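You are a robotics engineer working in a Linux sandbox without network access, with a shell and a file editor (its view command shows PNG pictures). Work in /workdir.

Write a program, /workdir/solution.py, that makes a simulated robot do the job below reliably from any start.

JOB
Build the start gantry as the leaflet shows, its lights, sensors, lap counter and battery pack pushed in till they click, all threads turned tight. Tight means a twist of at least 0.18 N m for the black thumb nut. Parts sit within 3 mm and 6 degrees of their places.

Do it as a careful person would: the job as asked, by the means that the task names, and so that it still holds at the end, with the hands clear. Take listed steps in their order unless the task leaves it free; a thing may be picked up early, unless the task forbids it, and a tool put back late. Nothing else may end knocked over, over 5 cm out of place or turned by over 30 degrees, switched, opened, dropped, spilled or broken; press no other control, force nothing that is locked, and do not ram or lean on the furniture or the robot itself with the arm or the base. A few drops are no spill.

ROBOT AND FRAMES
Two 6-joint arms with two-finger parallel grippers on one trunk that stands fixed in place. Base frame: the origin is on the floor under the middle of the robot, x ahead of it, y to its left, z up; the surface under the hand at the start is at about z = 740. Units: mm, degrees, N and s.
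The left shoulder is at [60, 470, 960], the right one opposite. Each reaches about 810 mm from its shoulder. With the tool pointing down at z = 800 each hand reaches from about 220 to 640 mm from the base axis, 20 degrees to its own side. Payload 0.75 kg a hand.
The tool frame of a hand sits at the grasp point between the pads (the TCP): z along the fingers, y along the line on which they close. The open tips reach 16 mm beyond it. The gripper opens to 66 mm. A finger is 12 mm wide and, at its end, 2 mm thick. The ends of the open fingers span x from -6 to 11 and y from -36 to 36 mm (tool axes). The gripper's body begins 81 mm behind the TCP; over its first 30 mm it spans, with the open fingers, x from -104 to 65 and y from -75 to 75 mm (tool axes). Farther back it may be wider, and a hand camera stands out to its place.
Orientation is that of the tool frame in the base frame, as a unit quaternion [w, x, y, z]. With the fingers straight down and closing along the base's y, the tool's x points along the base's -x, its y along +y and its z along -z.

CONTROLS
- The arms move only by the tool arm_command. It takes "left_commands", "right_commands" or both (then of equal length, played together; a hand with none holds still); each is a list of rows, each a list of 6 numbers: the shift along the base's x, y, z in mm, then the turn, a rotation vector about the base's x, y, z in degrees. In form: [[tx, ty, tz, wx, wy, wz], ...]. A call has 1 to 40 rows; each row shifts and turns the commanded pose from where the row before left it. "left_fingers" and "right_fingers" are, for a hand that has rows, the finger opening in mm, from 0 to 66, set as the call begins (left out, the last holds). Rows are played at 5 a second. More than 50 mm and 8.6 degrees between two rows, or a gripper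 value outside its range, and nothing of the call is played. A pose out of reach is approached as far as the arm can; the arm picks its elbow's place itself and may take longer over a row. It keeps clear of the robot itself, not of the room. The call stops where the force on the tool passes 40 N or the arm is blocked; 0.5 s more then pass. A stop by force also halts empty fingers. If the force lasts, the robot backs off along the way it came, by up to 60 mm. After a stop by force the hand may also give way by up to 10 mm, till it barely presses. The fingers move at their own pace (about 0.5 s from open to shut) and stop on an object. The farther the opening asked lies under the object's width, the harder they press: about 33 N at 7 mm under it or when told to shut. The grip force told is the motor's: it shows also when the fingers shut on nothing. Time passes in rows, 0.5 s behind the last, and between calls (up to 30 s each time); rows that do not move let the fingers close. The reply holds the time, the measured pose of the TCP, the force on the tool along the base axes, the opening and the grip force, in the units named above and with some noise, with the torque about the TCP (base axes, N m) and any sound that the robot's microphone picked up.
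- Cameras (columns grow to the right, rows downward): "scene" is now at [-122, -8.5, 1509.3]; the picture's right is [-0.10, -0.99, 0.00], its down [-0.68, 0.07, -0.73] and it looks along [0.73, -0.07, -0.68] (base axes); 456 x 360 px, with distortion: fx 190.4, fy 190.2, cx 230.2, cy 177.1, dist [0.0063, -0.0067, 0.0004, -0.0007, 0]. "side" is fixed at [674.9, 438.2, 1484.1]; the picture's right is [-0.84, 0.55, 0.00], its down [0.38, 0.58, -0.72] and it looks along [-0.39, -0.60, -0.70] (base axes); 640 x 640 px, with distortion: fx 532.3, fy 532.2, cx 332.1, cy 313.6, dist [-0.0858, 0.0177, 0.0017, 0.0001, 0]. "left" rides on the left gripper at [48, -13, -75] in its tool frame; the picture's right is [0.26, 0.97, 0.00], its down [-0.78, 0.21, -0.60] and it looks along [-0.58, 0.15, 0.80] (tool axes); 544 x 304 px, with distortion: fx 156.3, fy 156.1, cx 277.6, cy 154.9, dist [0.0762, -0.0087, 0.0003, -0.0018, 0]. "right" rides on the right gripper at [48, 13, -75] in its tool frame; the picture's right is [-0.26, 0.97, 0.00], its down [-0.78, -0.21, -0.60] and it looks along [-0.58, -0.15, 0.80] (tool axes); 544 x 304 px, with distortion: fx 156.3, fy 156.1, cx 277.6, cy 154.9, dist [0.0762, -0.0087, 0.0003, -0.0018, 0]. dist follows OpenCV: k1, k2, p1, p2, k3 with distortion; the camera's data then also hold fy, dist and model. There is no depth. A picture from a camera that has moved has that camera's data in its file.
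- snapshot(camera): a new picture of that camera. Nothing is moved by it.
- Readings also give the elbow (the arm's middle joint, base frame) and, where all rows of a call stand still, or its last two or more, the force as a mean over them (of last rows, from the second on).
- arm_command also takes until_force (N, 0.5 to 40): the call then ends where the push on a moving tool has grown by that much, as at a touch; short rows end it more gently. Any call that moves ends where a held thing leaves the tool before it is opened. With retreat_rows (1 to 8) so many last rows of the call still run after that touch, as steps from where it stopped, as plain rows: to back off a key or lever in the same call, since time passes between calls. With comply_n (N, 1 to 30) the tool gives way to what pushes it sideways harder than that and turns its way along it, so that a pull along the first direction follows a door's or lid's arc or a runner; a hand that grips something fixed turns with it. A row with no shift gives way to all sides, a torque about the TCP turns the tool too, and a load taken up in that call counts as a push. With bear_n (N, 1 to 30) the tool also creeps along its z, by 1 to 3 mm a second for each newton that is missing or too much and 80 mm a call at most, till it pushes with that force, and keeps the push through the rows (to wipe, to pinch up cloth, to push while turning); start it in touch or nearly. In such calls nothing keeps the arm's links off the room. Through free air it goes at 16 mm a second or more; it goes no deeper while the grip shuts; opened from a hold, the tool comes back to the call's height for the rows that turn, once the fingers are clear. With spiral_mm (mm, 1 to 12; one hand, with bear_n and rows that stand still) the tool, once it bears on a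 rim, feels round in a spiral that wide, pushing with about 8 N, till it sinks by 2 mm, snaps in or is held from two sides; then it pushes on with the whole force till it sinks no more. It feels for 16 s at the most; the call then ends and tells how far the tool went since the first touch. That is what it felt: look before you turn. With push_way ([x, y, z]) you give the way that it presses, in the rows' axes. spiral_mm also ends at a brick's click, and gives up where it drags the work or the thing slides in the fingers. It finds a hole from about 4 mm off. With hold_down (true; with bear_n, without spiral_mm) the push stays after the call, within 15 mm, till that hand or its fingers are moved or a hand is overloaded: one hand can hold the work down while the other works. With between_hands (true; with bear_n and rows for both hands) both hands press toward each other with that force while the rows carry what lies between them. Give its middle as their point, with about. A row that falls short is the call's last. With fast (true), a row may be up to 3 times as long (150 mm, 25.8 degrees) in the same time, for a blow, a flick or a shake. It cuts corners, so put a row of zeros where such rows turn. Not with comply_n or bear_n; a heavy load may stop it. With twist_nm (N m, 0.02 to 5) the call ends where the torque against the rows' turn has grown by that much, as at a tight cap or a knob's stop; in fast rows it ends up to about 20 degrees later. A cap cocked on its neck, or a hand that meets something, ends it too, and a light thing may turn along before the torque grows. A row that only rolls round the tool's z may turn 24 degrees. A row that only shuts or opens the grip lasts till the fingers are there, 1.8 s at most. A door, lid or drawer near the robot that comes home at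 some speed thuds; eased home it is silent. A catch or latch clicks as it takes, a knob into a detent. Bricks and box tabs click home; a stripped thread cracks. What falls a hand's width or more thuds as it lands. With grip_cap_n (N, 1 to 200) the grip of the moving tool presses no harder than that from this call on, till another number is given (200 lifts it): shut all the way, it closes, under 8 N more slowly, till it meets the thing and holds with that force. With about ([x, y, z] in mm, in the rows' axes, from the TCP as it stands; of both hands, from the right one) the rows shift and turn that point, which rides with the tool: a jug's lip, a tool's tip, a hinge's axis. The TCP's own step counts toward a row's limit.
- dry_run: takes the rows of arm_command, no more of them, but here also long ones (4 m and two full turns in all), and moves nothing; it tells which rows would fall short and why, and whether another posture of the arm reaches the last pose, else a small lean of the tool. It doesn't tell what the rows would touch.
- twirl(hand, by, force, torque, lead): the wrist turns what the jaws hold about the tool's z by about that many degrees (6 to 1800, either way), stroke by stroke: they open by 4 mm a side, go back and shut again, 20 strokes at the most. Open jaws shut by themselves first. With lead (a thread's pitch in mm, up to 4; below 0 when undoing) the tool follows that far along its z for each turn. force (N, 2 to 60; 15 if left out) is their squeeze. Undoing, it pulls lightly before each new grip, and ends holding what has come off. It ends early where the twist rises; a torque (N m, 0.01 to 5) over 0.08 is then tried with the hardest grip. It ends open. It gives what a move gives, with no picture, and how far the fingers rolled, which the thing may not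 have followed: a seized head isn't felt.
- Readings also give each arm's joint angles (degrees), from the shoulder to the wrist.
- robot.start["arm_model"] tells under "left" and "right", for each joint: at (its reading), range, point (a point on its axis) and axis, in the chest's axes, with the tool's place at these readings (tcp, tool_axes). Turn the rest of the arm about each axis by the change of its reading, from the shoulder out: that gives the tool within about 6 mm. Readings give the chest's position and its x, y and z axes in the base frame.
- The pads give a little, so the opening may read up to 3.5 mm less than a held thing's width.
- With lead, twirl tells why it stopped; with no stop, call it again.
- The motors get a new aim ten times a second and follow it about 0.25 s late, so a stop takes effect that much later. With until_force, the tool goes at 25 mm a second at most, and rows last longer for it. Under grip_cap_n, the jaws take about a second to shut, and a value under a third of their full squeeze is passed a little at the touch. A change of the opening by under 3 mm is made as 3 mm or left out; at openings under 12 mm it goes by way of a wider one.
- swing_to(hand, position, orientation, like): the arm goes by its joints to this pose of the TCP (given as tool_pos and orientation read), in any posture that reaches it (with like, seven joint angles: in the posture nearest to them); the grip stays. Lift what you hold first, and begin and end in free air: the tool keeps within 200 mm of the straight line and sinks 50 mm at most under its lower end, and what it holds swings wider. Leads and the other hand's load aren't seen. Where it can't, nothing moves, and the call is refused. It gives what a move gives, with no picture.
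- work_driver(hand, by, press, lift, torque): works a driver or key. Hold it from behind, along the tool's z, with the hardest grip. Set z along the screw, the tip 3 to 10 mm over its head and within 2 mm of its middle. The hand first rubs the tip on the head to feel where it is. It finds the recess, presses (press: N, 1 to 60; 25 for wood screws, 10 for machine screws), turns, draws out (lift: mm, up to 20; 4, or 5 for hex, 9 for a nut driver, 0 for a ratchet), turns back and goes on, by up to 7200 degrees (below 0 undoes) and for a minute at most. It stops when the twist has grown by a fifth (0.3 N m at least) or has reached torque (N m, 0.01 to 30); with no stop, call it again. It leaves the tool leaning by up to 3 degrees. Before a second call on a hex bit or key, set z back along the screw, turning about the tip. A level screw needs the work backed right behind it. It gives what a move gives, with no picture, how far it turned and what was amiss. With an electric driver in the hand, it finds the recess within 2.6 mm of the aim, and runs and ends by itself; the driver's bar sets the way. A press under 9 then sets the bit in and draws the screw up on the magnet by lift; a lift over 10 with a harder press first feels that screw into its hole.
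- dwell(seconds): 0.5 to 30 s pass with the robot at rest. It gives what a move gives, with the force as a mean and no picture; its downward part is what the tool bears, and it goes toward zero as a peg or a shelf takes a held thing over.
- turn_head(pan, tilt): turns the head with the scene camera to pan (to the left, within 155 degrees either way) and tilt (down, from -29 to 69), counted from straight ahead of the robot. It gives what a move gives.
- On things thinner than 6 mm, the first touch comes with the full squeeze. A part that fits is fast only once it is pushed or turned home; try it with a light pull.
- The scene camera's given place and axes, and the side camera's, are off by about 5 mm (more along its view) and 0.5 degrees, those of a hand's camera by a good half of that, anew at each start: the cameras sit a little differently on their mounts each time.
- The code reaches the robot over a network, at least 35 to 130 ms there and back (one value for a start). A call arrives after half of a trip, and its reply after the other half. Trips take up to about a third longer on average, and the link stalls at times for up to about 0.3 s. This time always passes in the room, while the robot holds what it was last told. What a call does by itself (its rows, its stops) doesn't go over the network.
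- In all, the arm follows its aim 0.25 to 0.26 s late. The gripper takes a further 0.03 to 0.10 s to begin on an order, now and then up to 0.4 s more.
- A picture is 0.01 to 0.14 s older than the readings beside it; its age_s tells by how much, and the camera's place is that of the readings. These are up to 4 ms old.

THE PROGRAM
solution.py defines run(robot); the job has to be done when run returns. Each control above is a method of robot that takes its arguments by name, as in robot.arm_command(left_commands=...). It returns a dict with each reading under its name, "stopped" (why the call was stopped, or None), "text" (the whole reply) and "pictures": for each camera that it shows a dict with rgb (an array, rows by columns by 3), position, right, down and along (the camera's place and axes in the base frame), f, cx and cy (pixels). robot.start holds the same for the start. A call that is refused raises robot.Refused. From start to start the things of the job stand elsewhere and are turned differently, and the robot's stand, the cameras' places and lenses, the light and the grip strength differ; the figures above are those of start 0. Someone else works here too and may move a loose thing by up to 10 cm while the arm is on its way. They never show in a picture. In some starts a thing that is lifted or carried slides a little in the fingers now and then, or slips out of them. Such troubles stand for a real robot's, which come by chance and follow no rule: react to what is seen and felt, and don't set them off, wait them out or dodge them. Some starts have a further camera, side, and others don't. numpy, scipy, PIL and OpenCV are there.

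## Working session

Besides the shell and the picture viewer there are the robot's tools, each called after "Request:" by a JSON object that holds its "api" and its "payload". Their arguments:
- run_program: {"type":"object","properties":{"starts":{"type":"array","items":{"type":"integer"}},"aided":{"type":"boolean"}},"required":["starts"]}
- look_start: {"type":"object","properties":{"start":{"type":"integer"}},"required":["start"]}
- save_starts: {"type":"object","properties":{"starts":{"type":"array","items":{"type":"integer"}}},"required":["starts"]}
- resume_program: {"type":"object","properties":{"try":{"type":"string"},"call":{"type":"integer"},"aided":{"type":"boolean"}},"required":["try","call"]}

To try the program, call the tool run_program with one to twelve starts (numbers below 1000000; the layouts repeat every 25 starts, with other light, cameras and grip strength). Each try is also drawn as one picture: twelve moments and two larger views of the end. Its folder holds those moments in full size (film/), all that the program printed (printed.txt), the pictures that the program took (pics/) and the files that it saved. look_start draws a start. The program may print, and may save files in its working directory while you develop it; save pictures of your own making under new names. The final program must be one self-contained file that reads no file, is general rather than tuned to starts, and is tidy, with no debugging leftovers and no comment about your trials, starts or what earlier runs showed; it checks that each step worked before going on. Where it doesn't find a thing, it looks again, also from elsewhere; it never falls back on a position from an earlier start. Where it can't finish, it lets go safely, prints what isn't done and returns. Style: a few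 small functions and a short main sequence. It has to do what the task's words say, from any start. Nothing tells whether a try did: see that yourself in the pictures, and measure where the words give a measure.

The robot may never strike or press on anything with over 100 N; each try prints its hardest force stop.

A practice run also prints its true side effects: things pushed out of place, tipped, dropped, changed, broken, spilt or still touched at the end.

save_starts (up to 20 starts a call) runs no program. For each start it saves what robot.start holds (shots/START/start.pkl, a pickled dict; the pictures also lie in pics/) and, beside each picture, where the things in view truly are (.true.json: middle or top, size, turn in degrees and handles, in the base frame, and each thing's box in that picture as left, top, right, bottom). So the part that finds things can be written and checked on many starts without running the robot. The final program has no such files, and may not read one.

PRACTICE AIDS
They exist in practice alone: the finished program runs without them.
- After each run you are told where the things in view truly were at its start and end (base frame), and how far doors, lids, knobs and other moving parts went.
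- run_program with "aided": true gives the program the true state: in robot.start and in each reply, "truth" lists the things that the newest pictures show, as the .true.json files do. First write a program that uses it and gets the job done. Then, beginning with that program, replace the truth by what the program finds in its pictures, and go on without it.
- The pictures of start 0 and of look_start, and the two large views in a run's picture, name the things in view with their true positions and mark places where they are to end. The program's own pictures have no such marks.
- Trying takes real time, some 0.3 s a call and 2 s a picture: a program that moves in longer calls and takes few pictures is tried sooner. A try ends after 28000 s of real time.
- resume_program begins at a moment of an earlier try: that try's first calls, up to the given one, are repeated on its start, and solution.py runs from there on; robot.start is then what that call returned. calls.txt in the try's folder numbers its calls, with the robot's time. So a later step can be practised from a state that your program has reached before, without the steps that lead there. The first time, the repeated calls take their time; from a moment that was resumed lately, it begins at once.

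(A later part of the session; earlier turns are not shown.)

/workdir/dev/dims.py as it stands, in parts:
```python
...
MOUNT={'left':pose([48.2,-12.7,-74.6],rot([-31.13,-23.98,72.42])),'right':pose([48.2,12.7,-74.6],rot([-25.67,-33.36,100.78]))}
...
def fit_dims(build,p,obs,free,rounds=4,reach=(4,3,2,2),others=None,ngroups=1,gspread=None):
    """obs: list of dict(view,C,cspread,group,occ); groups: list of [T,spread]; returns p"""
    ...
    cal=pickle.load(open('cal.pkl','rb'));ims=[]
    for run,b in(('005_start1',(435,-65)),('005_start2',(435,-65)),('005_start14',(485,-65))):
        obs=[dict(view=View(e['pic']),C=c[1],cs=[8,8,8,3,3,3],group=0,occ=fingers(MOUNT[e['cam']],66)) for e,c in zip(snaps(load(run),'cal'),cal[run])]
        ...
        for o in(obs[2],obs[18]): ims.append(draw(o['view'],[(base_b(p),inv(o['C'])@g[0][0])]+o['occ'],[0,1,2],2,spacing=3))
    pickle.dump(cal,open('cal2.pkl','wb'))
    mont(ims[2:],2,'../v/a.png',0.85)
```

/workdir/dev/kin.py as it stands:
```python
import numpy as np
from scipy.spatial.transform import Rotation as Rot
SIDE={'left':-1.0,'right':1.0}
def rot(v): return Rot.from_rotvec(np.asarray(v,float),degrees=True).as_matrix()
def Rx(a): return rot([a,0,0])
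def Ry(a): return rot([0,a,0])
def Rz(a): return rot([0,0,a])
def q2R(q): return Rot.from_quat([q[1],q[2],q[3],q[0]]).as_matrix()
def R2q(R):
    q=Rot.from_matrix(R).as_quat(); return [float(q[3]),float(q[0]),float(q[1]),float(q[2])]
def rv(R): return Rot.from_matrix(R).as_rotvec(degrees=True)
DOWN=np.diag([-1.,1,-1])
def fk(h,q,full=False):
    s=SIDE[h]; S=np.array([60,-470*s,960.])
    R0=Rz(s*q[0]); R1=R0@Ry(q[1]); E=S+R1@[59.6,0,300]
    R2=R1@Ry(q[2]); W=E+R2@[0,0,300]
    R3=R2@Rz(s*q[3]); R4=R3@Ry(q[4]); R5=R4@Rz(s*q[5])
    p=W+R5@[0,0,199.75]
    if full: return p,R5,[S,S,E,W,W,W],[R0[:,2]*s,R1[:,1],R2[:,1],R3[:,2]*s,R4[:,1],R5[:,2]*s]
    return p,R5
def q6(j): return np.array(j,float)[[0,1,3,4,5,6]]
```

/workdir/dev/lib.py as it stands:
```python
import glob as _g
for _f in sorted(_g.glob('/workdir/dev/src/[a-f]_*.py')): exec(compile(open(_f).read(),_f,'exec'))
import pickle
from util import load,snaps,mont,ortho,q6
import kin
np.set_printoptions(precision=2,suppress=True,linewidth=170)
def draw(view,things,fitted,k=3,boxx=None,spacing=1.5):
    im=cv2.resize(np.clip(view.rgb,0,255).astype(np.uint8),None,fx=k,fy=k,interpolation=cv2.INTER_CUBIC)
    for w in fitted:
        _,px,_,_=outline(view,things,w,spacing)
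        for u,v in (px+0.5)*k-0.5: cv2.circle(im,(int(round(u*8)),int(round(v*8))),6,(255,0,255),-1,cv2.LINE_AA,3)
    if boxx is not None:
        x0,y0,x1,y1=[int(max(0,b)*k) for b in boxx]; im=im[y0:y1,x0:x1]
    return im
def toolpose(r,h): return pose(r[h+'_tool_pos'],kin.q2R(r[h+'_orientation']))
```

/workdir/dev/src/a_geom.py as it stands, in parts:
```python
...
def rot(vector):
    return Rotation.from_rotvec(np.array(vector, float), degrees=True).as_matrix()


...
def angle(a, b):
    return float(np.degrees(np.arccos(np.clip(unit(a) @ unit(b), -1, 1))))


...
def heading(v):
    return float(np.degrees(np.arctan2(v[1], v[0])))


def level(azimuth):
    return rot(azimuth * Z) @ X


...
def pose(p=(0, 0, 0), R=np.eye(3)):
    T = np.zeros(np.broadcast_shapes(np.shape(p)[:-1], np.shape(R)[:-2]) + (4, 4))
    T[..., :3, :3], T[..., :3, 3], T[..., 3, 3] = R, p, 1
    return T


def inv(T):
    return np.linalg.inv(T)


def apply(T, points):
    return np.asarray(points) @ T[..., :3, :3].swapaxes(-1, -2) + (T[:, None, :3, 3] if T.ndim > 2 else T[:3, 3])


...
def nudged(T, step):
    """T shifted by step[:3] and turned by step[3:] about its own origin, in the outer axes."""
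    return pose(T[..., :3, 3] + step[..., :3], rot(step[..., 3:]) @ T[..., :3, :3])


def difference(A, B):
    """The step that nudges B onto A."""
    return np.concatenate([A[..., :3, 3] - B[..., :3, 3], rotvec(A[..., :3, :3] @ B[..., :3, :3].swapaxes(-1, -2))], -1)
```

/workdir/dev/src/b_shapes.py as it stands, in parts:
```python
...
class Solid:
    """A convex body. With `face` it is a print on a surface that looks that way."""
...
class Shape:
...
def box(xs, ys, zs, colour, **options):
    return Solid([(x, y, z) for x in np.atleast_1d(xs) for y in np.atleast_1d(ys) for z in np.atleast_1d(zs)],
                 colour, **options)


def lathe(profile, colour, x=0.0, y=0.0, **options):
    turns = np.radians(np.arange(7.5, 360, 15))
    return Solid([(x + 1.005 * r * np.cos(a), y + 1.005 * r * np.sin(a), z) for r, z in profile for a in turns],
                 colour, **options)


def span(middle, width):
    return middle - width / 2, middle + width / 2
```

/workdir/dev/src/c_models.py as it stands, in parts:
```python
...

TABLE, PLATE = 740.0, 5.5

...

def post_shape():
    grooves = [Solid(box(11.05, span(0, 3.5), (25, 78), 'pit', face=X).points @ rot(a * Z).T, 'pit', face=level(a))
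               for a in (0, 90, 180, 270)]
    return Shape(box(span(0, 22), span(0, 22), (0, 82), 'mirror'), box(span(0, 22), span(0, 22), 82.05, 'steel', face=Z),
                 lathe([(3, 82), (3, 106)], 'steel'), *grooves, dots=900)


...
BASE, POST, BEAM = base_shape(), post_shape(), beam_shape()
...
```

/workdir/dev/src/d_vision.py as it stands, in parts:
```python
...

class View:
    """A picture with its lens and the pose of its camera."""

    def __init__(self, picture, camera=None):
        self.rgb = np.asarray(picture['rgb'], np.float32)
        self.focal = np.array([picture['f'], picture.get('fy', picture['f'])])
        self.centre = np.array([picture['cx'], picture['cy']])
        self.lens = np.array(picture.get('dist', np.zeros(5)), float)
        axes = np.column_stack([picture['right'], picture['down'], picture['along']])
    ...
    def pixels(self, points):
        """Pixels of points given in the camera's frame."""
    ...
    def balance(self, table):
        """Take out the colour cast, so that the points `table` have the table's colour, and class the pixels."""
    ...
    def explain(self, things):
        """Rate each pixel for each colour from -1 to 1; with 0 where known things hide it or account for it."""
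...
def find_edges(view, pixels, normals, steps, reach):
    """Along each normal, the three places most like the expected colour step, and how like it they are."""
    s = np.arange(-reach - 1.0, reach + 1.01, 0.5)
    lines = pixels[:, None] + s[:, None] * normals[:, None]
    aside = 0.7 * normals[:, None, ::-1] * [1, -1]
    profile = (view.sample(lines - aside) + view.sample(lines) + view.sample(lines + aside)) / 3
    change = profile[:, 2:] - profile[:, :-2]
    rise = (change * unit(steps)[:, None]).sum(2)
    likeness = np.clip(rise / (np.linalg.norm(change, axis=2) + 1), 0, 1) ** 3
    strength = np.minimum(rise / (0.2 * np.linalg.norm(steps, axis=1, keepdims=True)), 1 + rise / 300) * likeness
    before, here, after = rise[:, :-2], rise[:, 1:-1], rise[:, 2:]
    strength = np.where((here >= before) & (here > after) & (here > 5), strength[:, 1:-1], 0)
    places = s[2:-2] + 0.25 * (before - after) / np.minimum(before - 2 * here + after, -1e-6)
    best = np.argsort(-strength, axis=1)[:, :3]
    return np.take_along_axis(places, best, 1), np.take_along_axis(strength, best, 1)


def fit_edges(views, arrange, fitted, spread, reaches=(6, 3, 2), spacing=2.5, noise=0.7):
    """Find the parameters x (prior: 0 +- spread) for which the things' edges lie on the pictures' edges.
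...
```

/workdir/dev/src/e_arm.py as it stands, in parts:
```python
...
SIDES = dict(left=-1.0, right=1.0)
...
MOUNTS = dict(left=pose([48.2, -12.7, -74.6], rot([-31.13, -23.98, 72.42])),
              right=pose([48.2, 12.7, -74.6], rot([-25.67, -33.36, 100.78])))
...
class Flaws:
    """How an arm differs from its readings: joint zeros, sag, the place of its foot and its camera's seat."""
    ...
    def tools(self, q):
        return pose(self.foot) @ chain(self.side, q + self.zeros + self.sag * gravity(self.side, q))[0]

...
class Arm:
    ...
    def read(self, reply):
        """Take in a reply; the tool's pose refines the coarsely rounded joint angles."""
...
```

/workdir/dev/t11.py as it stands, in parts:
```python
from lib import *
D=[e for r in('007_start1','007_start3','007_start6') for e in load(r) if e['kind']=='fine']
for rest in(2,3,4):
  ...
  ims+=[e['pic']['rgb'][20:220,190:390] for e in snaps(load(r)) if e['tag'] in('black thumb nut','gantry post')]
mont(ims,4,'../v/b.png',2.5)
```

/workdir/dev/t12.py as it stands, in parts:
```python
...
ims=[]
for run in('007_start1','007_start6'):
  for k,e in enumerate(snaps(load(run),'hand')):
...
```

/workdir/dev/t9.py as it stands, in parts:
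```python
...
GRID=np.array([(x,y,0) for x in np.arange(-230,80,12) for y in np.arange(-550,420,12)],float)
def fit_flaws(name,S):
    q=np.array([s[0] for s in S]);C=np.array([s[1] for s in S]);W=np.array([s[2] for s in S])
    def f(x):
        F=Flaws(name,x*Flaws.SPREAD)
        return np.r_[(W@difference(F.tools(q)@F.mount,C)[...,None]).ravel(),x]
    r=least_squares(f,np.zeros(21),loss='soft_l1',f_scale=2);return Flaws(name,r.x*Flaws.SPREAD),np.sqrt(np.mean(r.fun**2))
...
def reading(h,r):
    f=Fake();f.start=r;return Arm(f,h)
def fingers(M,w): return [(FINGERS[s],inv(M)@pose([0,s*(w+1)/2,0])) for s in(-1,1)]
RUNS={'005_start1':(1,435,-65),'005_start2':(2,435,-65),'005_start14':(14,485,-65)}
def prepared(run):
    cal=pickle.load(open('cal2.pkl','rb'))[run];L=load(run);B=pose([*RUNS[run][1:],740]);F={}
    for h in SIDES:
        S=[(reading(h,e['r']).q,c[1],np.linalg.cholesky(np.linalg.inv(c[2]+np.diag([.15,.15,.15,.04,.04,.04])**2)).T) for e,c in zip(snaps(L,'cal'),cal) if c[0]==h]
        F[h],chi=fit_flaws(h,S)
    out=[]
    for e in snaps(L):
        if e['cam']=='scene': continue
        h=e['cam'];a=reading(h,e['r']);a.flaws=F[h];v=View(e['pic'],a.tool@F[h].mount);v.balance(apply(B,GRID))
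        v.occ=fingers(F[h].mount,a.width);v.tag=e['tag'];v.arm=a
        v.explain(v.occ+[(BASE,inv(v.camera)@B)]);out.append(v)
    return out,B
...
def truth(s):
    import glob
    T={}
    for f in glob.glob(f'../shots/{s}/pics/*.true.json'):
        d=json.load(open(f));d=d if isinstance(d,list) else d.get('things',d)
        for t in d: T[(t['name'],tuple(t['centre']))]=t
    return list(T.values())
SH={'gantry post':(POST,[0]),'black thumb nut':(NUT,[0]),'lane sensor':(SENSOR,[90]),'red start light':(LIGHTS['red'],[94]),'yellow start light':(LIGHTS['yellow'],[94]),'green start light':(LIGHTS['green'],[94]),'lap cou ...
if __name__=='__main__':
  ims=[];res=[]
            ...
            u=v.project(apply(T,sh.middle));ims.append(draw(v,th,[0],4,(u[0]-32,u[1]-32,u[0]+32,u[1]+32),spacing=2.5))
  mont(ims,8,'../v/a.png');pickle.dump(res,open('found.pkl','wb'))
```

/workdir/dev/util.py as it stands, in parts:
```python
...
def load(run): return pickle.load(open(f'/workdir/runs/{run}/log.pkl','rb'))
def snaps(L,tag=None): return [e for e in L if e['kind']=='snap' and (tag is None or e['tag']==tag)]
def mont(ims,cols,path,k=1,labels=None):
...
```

View /workdir/v/a.png

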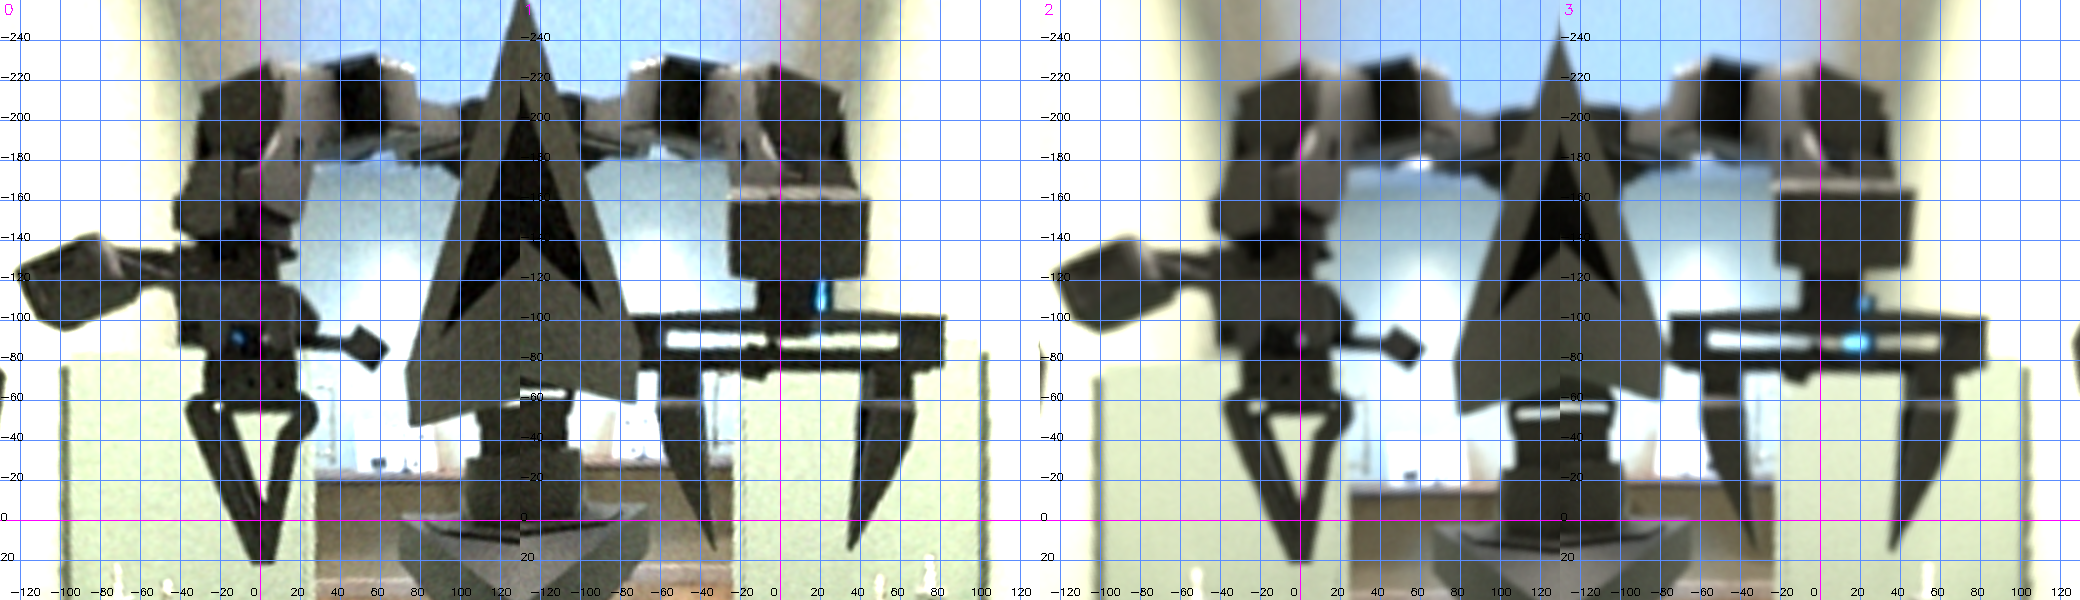

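```bash
cd /workdir/dev; cat > t13.py <<'E'
from t9 import *
import dims
from dims import fit_dims
res=pickle.load(open('found.pkl','rb'))
VV={r:prepared(r) for r in RUNS}
for run,(s,*b) in{'007_start1':(1,435,-65),'007_start6':(6,435,-65),'007_start3':(3,535,-65)}.items():
    V=[];B=pose([*b,740])
    for e in snaps(load(run)):
        F=Flaws(e['cam'],[x for x in snaps(load(run)) if x['cam']==e['cam']][-1]['flaws']);v=View(e['pic'],F.tools(e['q'][None])[0]@F.mount);v.balance(apply(B,GRID));v.occ=fingers(F.mount,66);v.explain(v.occ);v.tag=e['tag'];V.append(v)
    VV[run]=(V,B)
    for n in('gantry post','black thumb nut'):
        t=sorted([t for t in truth(s) if t['name']==n],key=lambda t:-t['centre'][0])[0]
        res.append((run,n,pose([*t['centre'][:2],740],rot(t['yaw']*Z)),[i for i,v in enumerate(V) if v.tag==n]))
def fit(name,build,p,free,spread,fix=lambda T:T,skip=()):
    obs=[];g=[]
    for run,n,T,ix in res:
        if name not in n or (run,n) in skip: continue
        for i in ix:
            v=VV[run][0][i];obs.append(dict(view=v,C=v.camera,cs=[.7,.7,.7,.2,.2,.2],group=len(g),occ=v.occ))
        g.append([fix(T),spread])
    p=fit_dims(build,p,obs,free,others=g,rounds=6,reach=(5,4,3,2,2,2));ims=[]
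    for o in obs:
        v=o['view'];sh=build(p);T=inv(o['C'])@g[o['group']][0];u=v.pixels(apply(T,sh.middle));r=max(30,sh.radius*156/np.linalg.norm(T[:3,3]))
        ims.append(cv2.resize(draw(v,[(sh,T)]+o['occ'],[0],4,(u[0]-r,u[1]-r,u[0]+r,u[1]+r),spacing=2.5),(330,330)))
    print('   z',np.array([apply(G[0],build(p).middle)[2] for G in g]),'tilt',np.array([angle(G[0][:3,2],Z) for G in g]))
    return ims
up=lambda T:pose([*T[:2,3],740],rot(heading(T[:3,0])*Z))
if __name__=='__main__':
  ims=[]
  def nut_b(p): return Shape(lathe([(p['r'],p['z']),(p['r'],p['h'])],'black'))
  ims+=fit('nut',nut_b,dict(r=13,h=14.5,z=2),['r','h','z'],[3,3,.3,.1,.1,1],up)[-12:-6]
  def post_b(p):
    w=p['w']/2;h=p['h']
    s=[box((-w,w),(-w,w),(0,h),'mirror'),box((-w,w),(-w,w),h+0.05,'steel',face=Z),lathe([(p['r'],h),(p['r'],p['t'])],'steel')]
    s+=[Solid(box(w+0.05,span(0,p['gw']),(p['g0'],p['g1']),'pit',face=X).points@rot(a*Z).T,'pit',face=level(a)) for a in(0,90,180,270)]
    return Shape(*s)
  ims+=fit('post',post_b,dict(w=22,h=81,r=3,t=106,gw=3.5,g0=24,g1=77),['w','h','r','t','gw','g0','g1'],[3,3,.3,.1,.1,5],up)[-7:-1]
  def light_b(p,c):
    r=p['rd']
    return Shape(lathe([(p['rt'],0),(p['rp'],p['zt']),(p['rp'],p['z1'])],'steel'),lathe([(p['rc'],p['z1']),(p['rc'],p['z2'])],'black'),
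      lathe([(r,p['z2'])]+[(p['r0']+(r-p['r0'])*np.cos(a),p['h']-p['hd']+p['hd']*np.sin(a)) for a in np.radians([0,22,45,68,90])],c))
  for c in('red','yellow','green'):
    ims+=fit(c,lambda p:light_b(p,c),dict(rt=1.2,zt=3,rp=3,z1=14,rc=12,z2=22,rd=11,hd=9,r0=3,h=44),['rp','z1','rc','z2','rd','hd','r0','h'],[3,3,2,5,5,5])[:2]
  def sensor_b(p): return Shape(lathe([(p['rs']-1.5,0),(p['rs'],1.5),(p['rs'],p['z1'])],'black'),lathe([(p['rh'],p['z1']),(p['rh'],p['h']-p['c']),(p['rh']-p['c']*0.3,p['h']-p['c']*0.3),(p['rh']-p['c'],p['h'])],'blue'))
  ims+=fit('sensor',sensor_b,dict(rs=6,z1=21,rh=10,c=3,h=38),['rs','z1','rh','c','h'],[3,3,2,5,5,5])[:3]
  def battery_b(p): return Shape(box(span(0,p['w']),span(0,p['l']),(0,p['h']),'purple'),box(-p['w']/2-0.05,span(0,p['dl']),(p['d0'],p['d1']),'yellow',face=-X))
  ims+=fit('battery',battery_b,dict(w=17.5,l=26,h=48,dl=22,d0=18,d1=45),['w','l','h','dl','d0','d1'],[3,3,2,3,3,5],skip=[('005_start2','battery pack')])[:3]
  def counter_b(p): return Shape(box(span(0,p['fw']),span(0,p['fl']),(0,p['z1']),'black'),box(span(0,p['w']),span(0,p['l']),(p['z1'],p['h']),'orange'),box(-p['w']/2-0.05,span(0,p['dl']),(p['d0'],p['d1']),'plate',face=-X))
  ims+=fit('counter',counter_b,dict(fw=8,fl=36,z1=10,w=18,l=54,h=46,dl=44,d0=16,d1=41),['fw','fl','z1','w','l','h','dl','d0','d1'],[3,3,3,3,3,5])
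  mont(ims,6,'../v/a.png')
  from dims import beam_b,beam_p
  def beam_b(p):
    s=[box(span(0,p['w']),span(0,p['l']),(0,16),'white')]
    for y,c,r,q in[(p['ys'],'blue',p['rb'],p['qb']),(p['yl'],'red',p['rl'],p['ql']),(0,'yellow',p['rl'],p['ql']),(-p['yl'],'green',p['rl'],p['ql']),(-p['ys'],'blue',p['rb'],p['qb'])]:
        s+=[lathe([(r,16.05)],c,y=y,face=Z),lathe([(q,16.1)],'pit',y=y,face=Z)]
    s+=[lathe([(p['qe'],16.1)],'pit',y=y*p['ye'],face=Z) for y in(-1,1)]
    return Shape(*s)
  mont(fit('beam',beam_b,dict(beam_p,w=32,l=332),list(beam_p)+['w','l'],[3,3,.5,.2,.5,3],up),3,'../v/b.png',2)
E
python t13.py
```

```text
bash:  2127 Killed                     python t13.py
```

View /workdir/v/a.png

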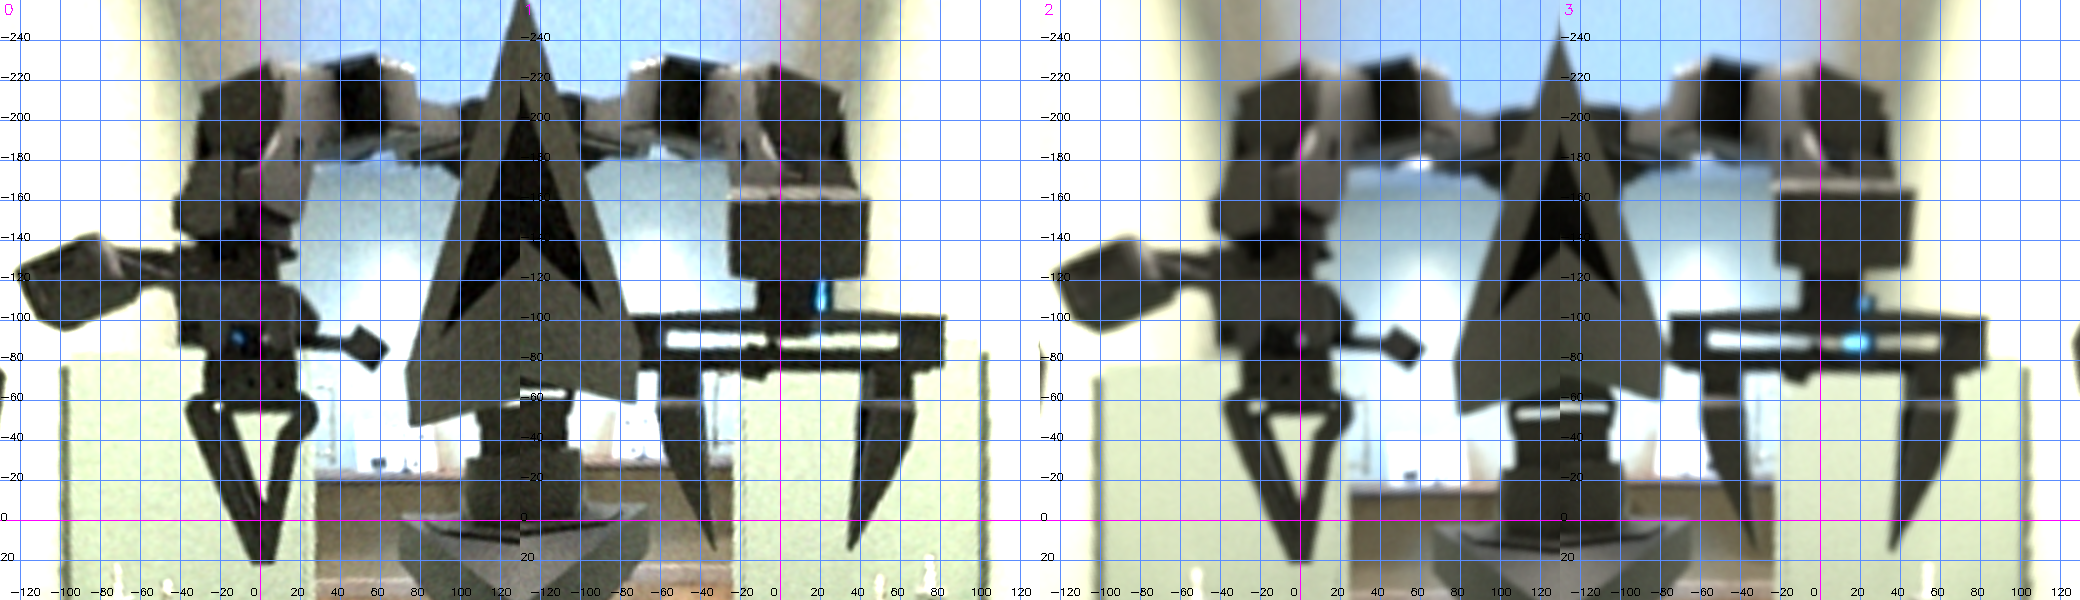

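```bash
cd /workdir/dev; sed -i 's/        v.explain(v.occ+\[(BASE,inv(v.camera)@B)\]);out.append(v)/        v.explain(v.occ+[(BASE,inv(v.camera)@B)]);out.append(v)\n        if lean: v.likeness=v.evidence=None/; s/def prepared(run):/def prepared(run,lean=False):/' t9.py
sed -i 's/prepared(r) for/prepared(r,True) for/; s/v.explain(v.occ);v.tag/v.likeness=v.evidence=None;v.tag/' t13.py; python t13.py
```

```text
agree 0.94 rms 0.22 r=12.67(0.05) h=13.08(0.47) z=3.83(0.51)
   z [748.4  748.42 748.46 748.43 748.63 748.72 748.14] tilt [0.   0.01 0.   0.   0.01 0.01 0.01]
agree 0.87 rms 0.25 w=21.74(0.09) h=78.55(0.43) r=1.14(0.08) t=104.40(0.44) gw=3.81(0.07) g0=23.15(0.69) g1=78.62(0.46)
   z [792.12 792.11 792.14 792.08 792.39 792.63 791.95] tilt [0.04 0.02 0.03 0.01 0.02 0.03 0.03]
agree 0.91 rms 0.31 rp=2.85(0.14) z1=12.63(0.26) rc=11.58(0.12) z2=21.60(0.28) rd=10.38(0.12) hd=8.01(0.60) r0=2.43(0.90) h=42.97(0.44)
   z [749.24 751.9  750.49] tilt [94.42 94.95 94.88]
agree 0.96 rms 0.27 rp=0.99(0.16) z1=12.77(0.25) rc=11.63(0.11) z2=21.64(0.28) rd=10.89(0.14) hd=8.31(0.85) r0=3.67(1.24) h=42.78(0.49)
   z [750.46 750.34 751.79] tilt [93.6  94.02 94.29]
agree 0.95 rms 0.36 rp=2.30(0.10) z1=12.59(0.23) rc=11.57(0.12) z2=21.51(0.26) rd=10.49(0.12) hd=7.95(0.61) r0=0.16(1.23) h=43.22(0.48)
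   z [749.99 751.13 749.47] tilt [93.82 95.24 95.03]
agree 0.90 rms 0.30 rs=5.67(0.05) z1=21.55(0.16) rh=9.35(0.08) c=2.89(0.50) h=38.26(0.33)
   z [748.32 749.63 749.09 748.65 748.94 749.8 ] tilt [90.73 89.91 90.19 92.12 89.26 90.  ]
agree 0.87 rms 0.23 w=19.28(0.80) l=26.09(0.30) h=46.63(0.48) dl=22.79(0.26) d0=18.21(0.22) d1=44.28(0.43)
   z [748.15 748.04] tilt [88.46 88.41]
agree 0.88 rms 0.35 fw=11.45(1.20) fl=29.94(0.64) z1=10.16(0.22) w=17.80(0.22) l=53.58(0.48) h=45.79(0.45) dl=48.89(1.23) d0=21.64(1.33) d1=45.92(0.61)
   z [765.82 759.33 744.62] tilt [ 1.81  1.24 82.66]
agree 0.87 rms 0.22 ys=84.43(0.29) yl=39.99(0.14) rb=9.17(3.00) qb=9.09(0.06) rl=9.40(0.04) ql=3.04(0.05) qe=3.28(0.11) ye=149.94(0.52) w=32.11(0.12) l=332.52(1.13)
   z [748.38 748.17 747.56] tilt [0.21 0.37 1.34]
```

View /workdir/v/a.png

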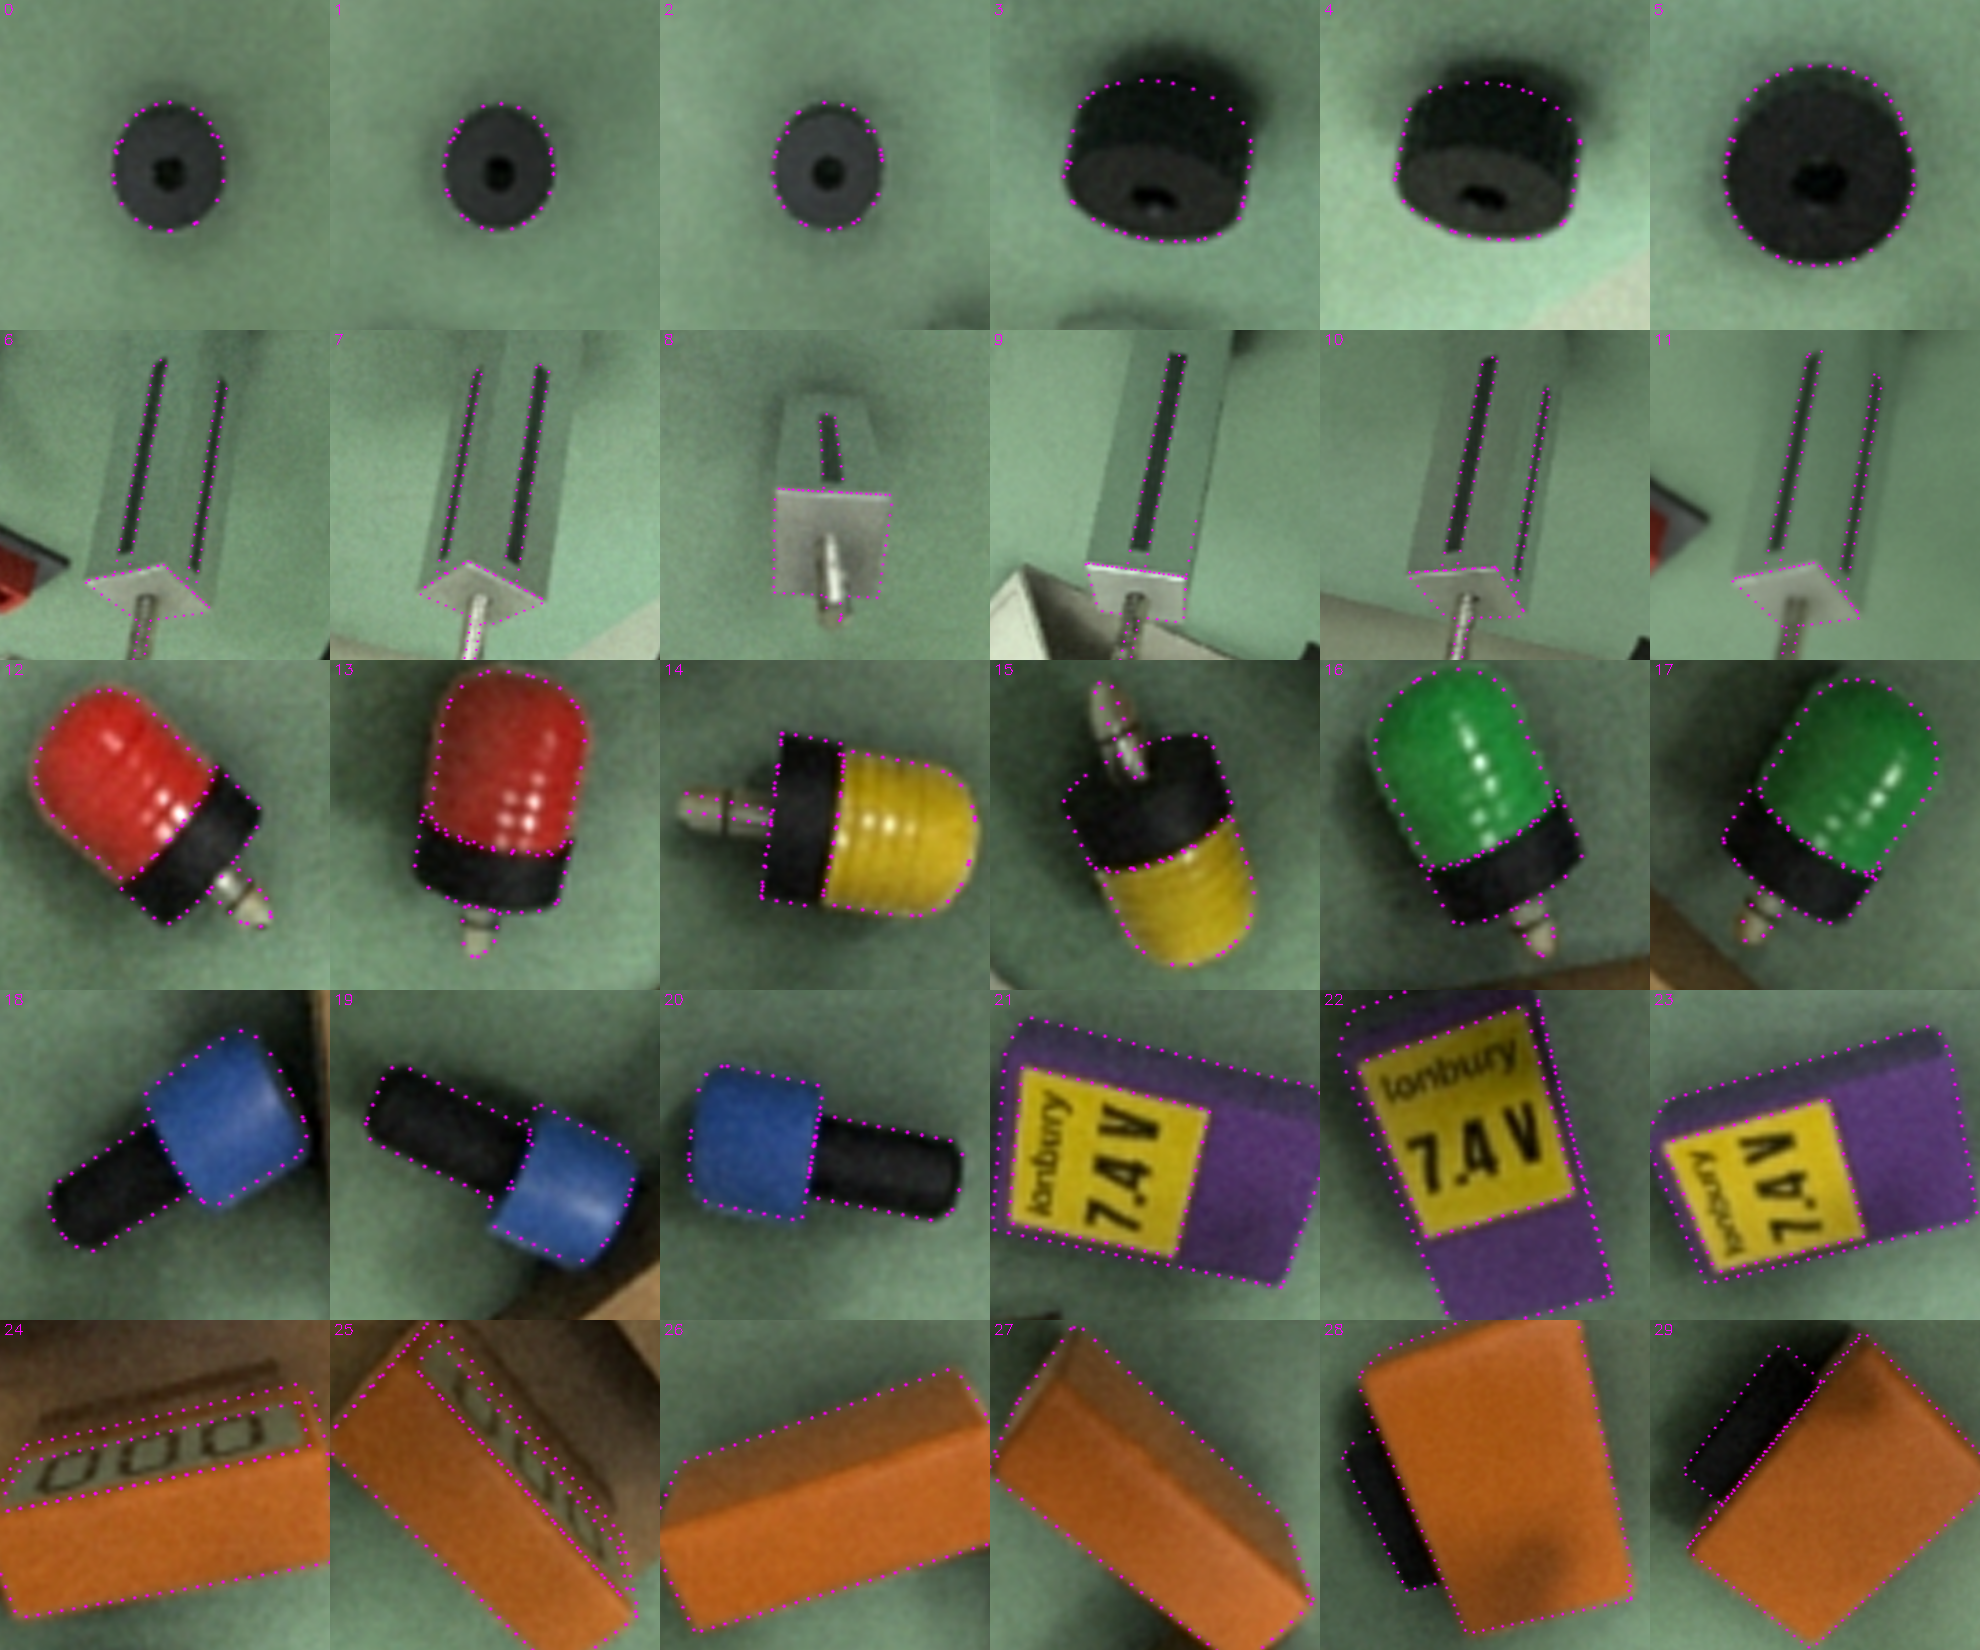

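```bash
cd /workdir/dev; python - <<'E'
s=open('src/d_vision.py').read()
s=s.replace('''    change = profile[:, 2:] - profile[:, :-2]
''','''    mean = np.maximum(profile.mean(1, keepdims=True), 25)
    profile = mean * (np.maximum(profile, 0) / mean) ** GAMMA / GAMMA
    change = profile[:, 2:] - profile[:, :-2]
''').replace("class View:","GAMMA = 2.2\n\n\nclass View:")
open('src/d_vision.py','w').write(s)
E
cat > t14.py <<'E'
from dims import *
import lib
cal=pickle.load(open('cal2.pkl','rb'))
p0=dict(plate=5.5,c0=9.8,bl=0.1,l0=-54,l1=2.5,ly=108.3,lw=3.3,px=24,pw=33,py=150,pi=23,cx=-33,cw=22.5,cy=137,cl=53,ch=16,bx=-33,bw=26,by=-148.5,bL=35,bh=21.3,W=110,L=350)
def base_b(p):
    top=p['plate']
    s=[box(span(0,p['W']),span(0,p['L']),(0,top),'plate'),box((p['c0'],p['c0']+30),span(0,240),top+0.05,'black',face=Z)]
    s+=[box(span(p['c0']+5+10*i,10+p['bl']),span(115-10*j,10+p['bl']),top+0.1,'white',face=Z) for i in range(3) for j in range(24) if (i+j)%2==0]
    s+=[box((p['l0'],p['l1']),span(y*p['ly'],p['lw']),top+0.1,'white',face=Z) for y in(-1,0,1)]
    for y in(-1,1):
        s+=[box(span(p['px'],p['pw']),span(y*p['py'],p['pw']),(top,26),'red'),box(span(p['px'],p['pi']),span(y*p['py'],p['pi']),26.05,'pit',face=Z)]
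    s+=[box(span(p['cx'],p['cw']),span(p['cy'],p['cl']),(top,p['ch']),'black'),box(span(p['bx'],p['bw']),span(p['by'],p['bL']),(top,p['bh']),'black')]
    return Shape(*s,dots=10)
for run,b in(('005_start1',(435,-65)),('005_start2',(435,-65)),('005_start14',(485,-65))):
  for g in(1,2.2):
    lib.GAMMA=g
    obs=[dict(view=View(e['pic']),C=c[1],cs=[8,8,8,3,3,3],group=0,occ=fingers(MOUNT[e['cam']],66)) for e,c in list(zip(snaps(load(run),'cal'),cal[run]))[::2]]
    print(run,g,end=' ');fit_dims(base_b,p0,obs,[k for k in p0 if k not in('W','L')],others=[[pose([*b,740]),[1e-3]*6]],rounds=3,reach=(3,2,2))
E
python t14.py | sed 's/([0-9.]*)//g'
```

```text
005_start1 1 agree 0.93 rms 0.24 plate=5.22 c0=9.89 bl=0.34 l0=-54.02 l1=2.54 ly=108.31 lw=3.30 px=23.90 pw=32.89 py=150.24 pi=22.51 cx=-32.68 cw=22.55 cy=137.31 cl=52.86 ch=15.88 bx=-32.95 bw=26.05 by=-148.50 bL=35.12 bh=21.09
005_start1 2.2 agree 0.94 rms 0.24 plate=5.07 c0=9.84 bl=-0.58 l0=-53.67 l1=2.40 ly=108.27 lw=2.77 px=24.45 pw=32.45 py=150.24 pi=24.47 cx=-32.62 cw=22.92 cy=137.27 cl=53.27 ch=16.06 bx=-32.82 bw=26.35 by=-148.35 bL=35.35 bh=21.27
005_start2 1 agree 0.94 rms 0.24 plate=5.18 c0=9.88 bl=0.24 l0=-54.14 l1=2.52 ly=108.28 lw=3.27 px=23.83 pw=32.87 py=150.32 pi=22.55 cx=-32.64 cw=22.67 cy=137.67 cl=52.36 ch=15.82 bx=-32.93 bw=26.06 by=-148.49 bL=35.06 bh=21.04
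005_start2 2.2 agree 0.95 rms 0.23 plate=5.06 c0=9.84 bl=-0.65 l0=-53.68 l1=2.38 ly=108.22 lw=2.74 px=24.59 pw=32.42 py=150.31 pi=24.96 cx=-32.57 cw=22.93 cy=137.53 cl=52.87 ch=16.04 bx=-32.81 bw=26.37 by=-148.33 bL=35.34 bh=21.24
005_start14 1 agree 0.93 rms 0.25 plate=5.48 c0=9.77 bl=0.29 l0=-54.23 l1=2.35 ly=108.30 lw=3.27 px=23.89 pw=32.96 py=150.27 pi=22.82 cx=-32.98 cw=22.56 cy=136.92 cl=53.66 ch=16.36 bx=-32.99 bw=25.96 by=-148.47 bL=35.04 bh=21.43
005_start14 2.2 agree 0.94 rms 0.26 plate=4.56 c0=9.84 bl=-0.67 l0=-53.60 l1=2.37 ly=108.26 lw=2.73 px=23.74 pw=32.50 py=150.06 pi=24.15 cx=-32.71 cw=22.72 cy=136.81 cl=53.94 ch=15.93 bx=-32.64 bw=26.28 by=-148.37 bL=35.26 bh=20.76
```

```bash
cd /workdir/dev; sed -i 's/GAMMA = 2.2/GAMMA = 1.35/' src/d_vision.py; python - <<'E'
s=open('src/c_models.py').read()
a=s.index('TABLE, PLATE');b=s.index('def post_shape')
s=s[:a]+'''TABLE, PLATE = 740.0, 5.1


def base_shape():
    solids = [box(span(0, 110), span(0, 350), (0, PLATE), 'plate'),
              box((9.9, 39.9), span(0, 240), PLATE + 0.05, 'black', face=Z),
              box(span(-32.8, 22.7), span(137.3, 53), (PLATE, 16), 'black'),
              box(span(-32.9, 26.1), span(-148.5, 35.1), (PLATE, 21), 'black')]
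    solids += [box(span(14.9 + 10 * i, 10), span(115 - 10 * j, 10), PLATE + 0.1, 'white', face=Z)
               for i in range(3) for j in range(24) if (i + j) % 2 == 0]
    solids += [box((-54, 2.5), span(y, 3.1), PLATE + 0.05, 'white', face=Z) for y in (-108.3, 0, 108.3)]
    for y in (-150.1, 150.1):
        solids += [box(span(24, 32.8), span(y, 32.8), (PLATE, 26), 'red'),
                   box(span(24, 23), span(y, 23), 26.05, 'pit', face=Z)]
    return Shape(*solids, dots=2500)


'''+s[b:]
open('src/c_models.py','w').write(s)
E
cat > t15.py <<'E'
from t9 import *
cal=pickle.load(open('cal2.pkl','rb'));out={}
for run in RUNS:
    B=pose([*RUNS[run][1:],740]);new=[]
    for e,c in zip(snaps(load(run),'cal'),cal[run]):
        v=View(e['pic']);occ=fingers(MOUNTS[e['cam']],66)
        x,cov,n=fit_edges([v],lambda x:[[(BASE,inv(nudged(c[1],x))@B)]+occ],[0],[8,8,8,4,4,4],reaches=(3,2,2),spacing=2)
        new.append((c[0],nudged(c[1],x),cov,n[0]))
    out[run]=new
pickle.dump(out,open('cal2.pkl','wb'))
E
python t15.py; cat > t16.py <<'E'
from t9 import *
cal=pickle.load(open('cal2.pkl','rb'))
Flaws.SPREAD=np.r_[2,2,2,3,3,3,0.01,.4,.6,2,2,2,7,7,6,2,2,4,.3,.3,.3]
al=[]
for run in RUNS:
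  for h in SIDES:
    S=[(reading(h,e['r']).q,c[1],np.linalg.cholesky(np.linalg.inv(c[2]+np.diag([.1,.1,.1,.03,.03,.03])**2)).T) for e,c in zip(snaps(load(run),'cal'),cal[run]) if c[0]==h]
    F,chi=fit_flaws(h,S);print(run,h,'%.2f'%chi,F.zeros,F.sag,F.foot,F.values[15:])
    q=np.array([s[0] for s in S]);d=difference(F.tools(q),np.array([s[1] for s in S])@inv(F.mount));print('      res',np.sqrt((d**2).mean(0)))
E
python t16.py
```

```text
005_start1 left 1.02 [ 0.59  0.06 -0.04 -1.78 -0.5   1.69] [ 0.   -0.02 -0.07 -0.51  0.19 -2.97] [-2.23  0.69 -4.87] [-1.35  0.71  3.08  0.15  0.27  0.2 ]
      res [0.74 0.33 0.42 0.12 0.29 0.07]
005_start1 right 1.01 [ 0.99  0.01 -0.08 -3.37  0.69  0.65] [-0.    0.02 -0.08 -0.09 -0.23 -2.03] [ 0.94  1.28 -2.91] [ 3.9   3.18  0.17 -0.39 -0.13 -0.16]
      res [0.3  0.15 0.18 0.05 0.16 0.04]
005_start2 left 1.00 [ 0.07  0.13 -0.71  0.07 -1.26 -3.78] [-0.   -0.05  0.14 -0.29  0.19 -3.11] [-5.45  3.55 -4.39] [ 0.3   2.02 -5.35 -0.06  0.01  0.04]
      res [0.66 0.31 0.53 0.09 0.27 0.06]
005_start2 right 0.86 [ 0.22 -0.36  0.31 -0.74 -0.72  0.06] [-0.    0.02 -0.04 -0.29 -0.   -0.11] [-1.45 -0.17 -2.56] [ 0.01  0.8  -0.49 -0.07  0.21  0.15]
      res [0.28 0.1  0.22 0.04 0.13 0.04]
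005_start14 left 1.12 [-0.13  0.18 -0.29  0.78 -1.3  -1.42] [ 0.   -0.05  0.11 -1.41 -0.64 -3.09] [-4.18  2.75 -3.26] [ 2.42  2.46 -0.43 -0.06  0.14  0.07]
      res [0.47 0.24 0.7  0.11 0.2  0.04]
005_start14 right 1.09 [ 0.89  0.47 -0.59 -2.35  1.92 -4.1 ] [-0.   -0.05  0.06 -0.35 -0.14 -0.19] [ 5.32  0.38 -2.18] [ 1.01 -0.71  2.67 -0.08  0.3   0.14]
      res [0.34 0.17 0.42 0.09 0.17 0.05]
```

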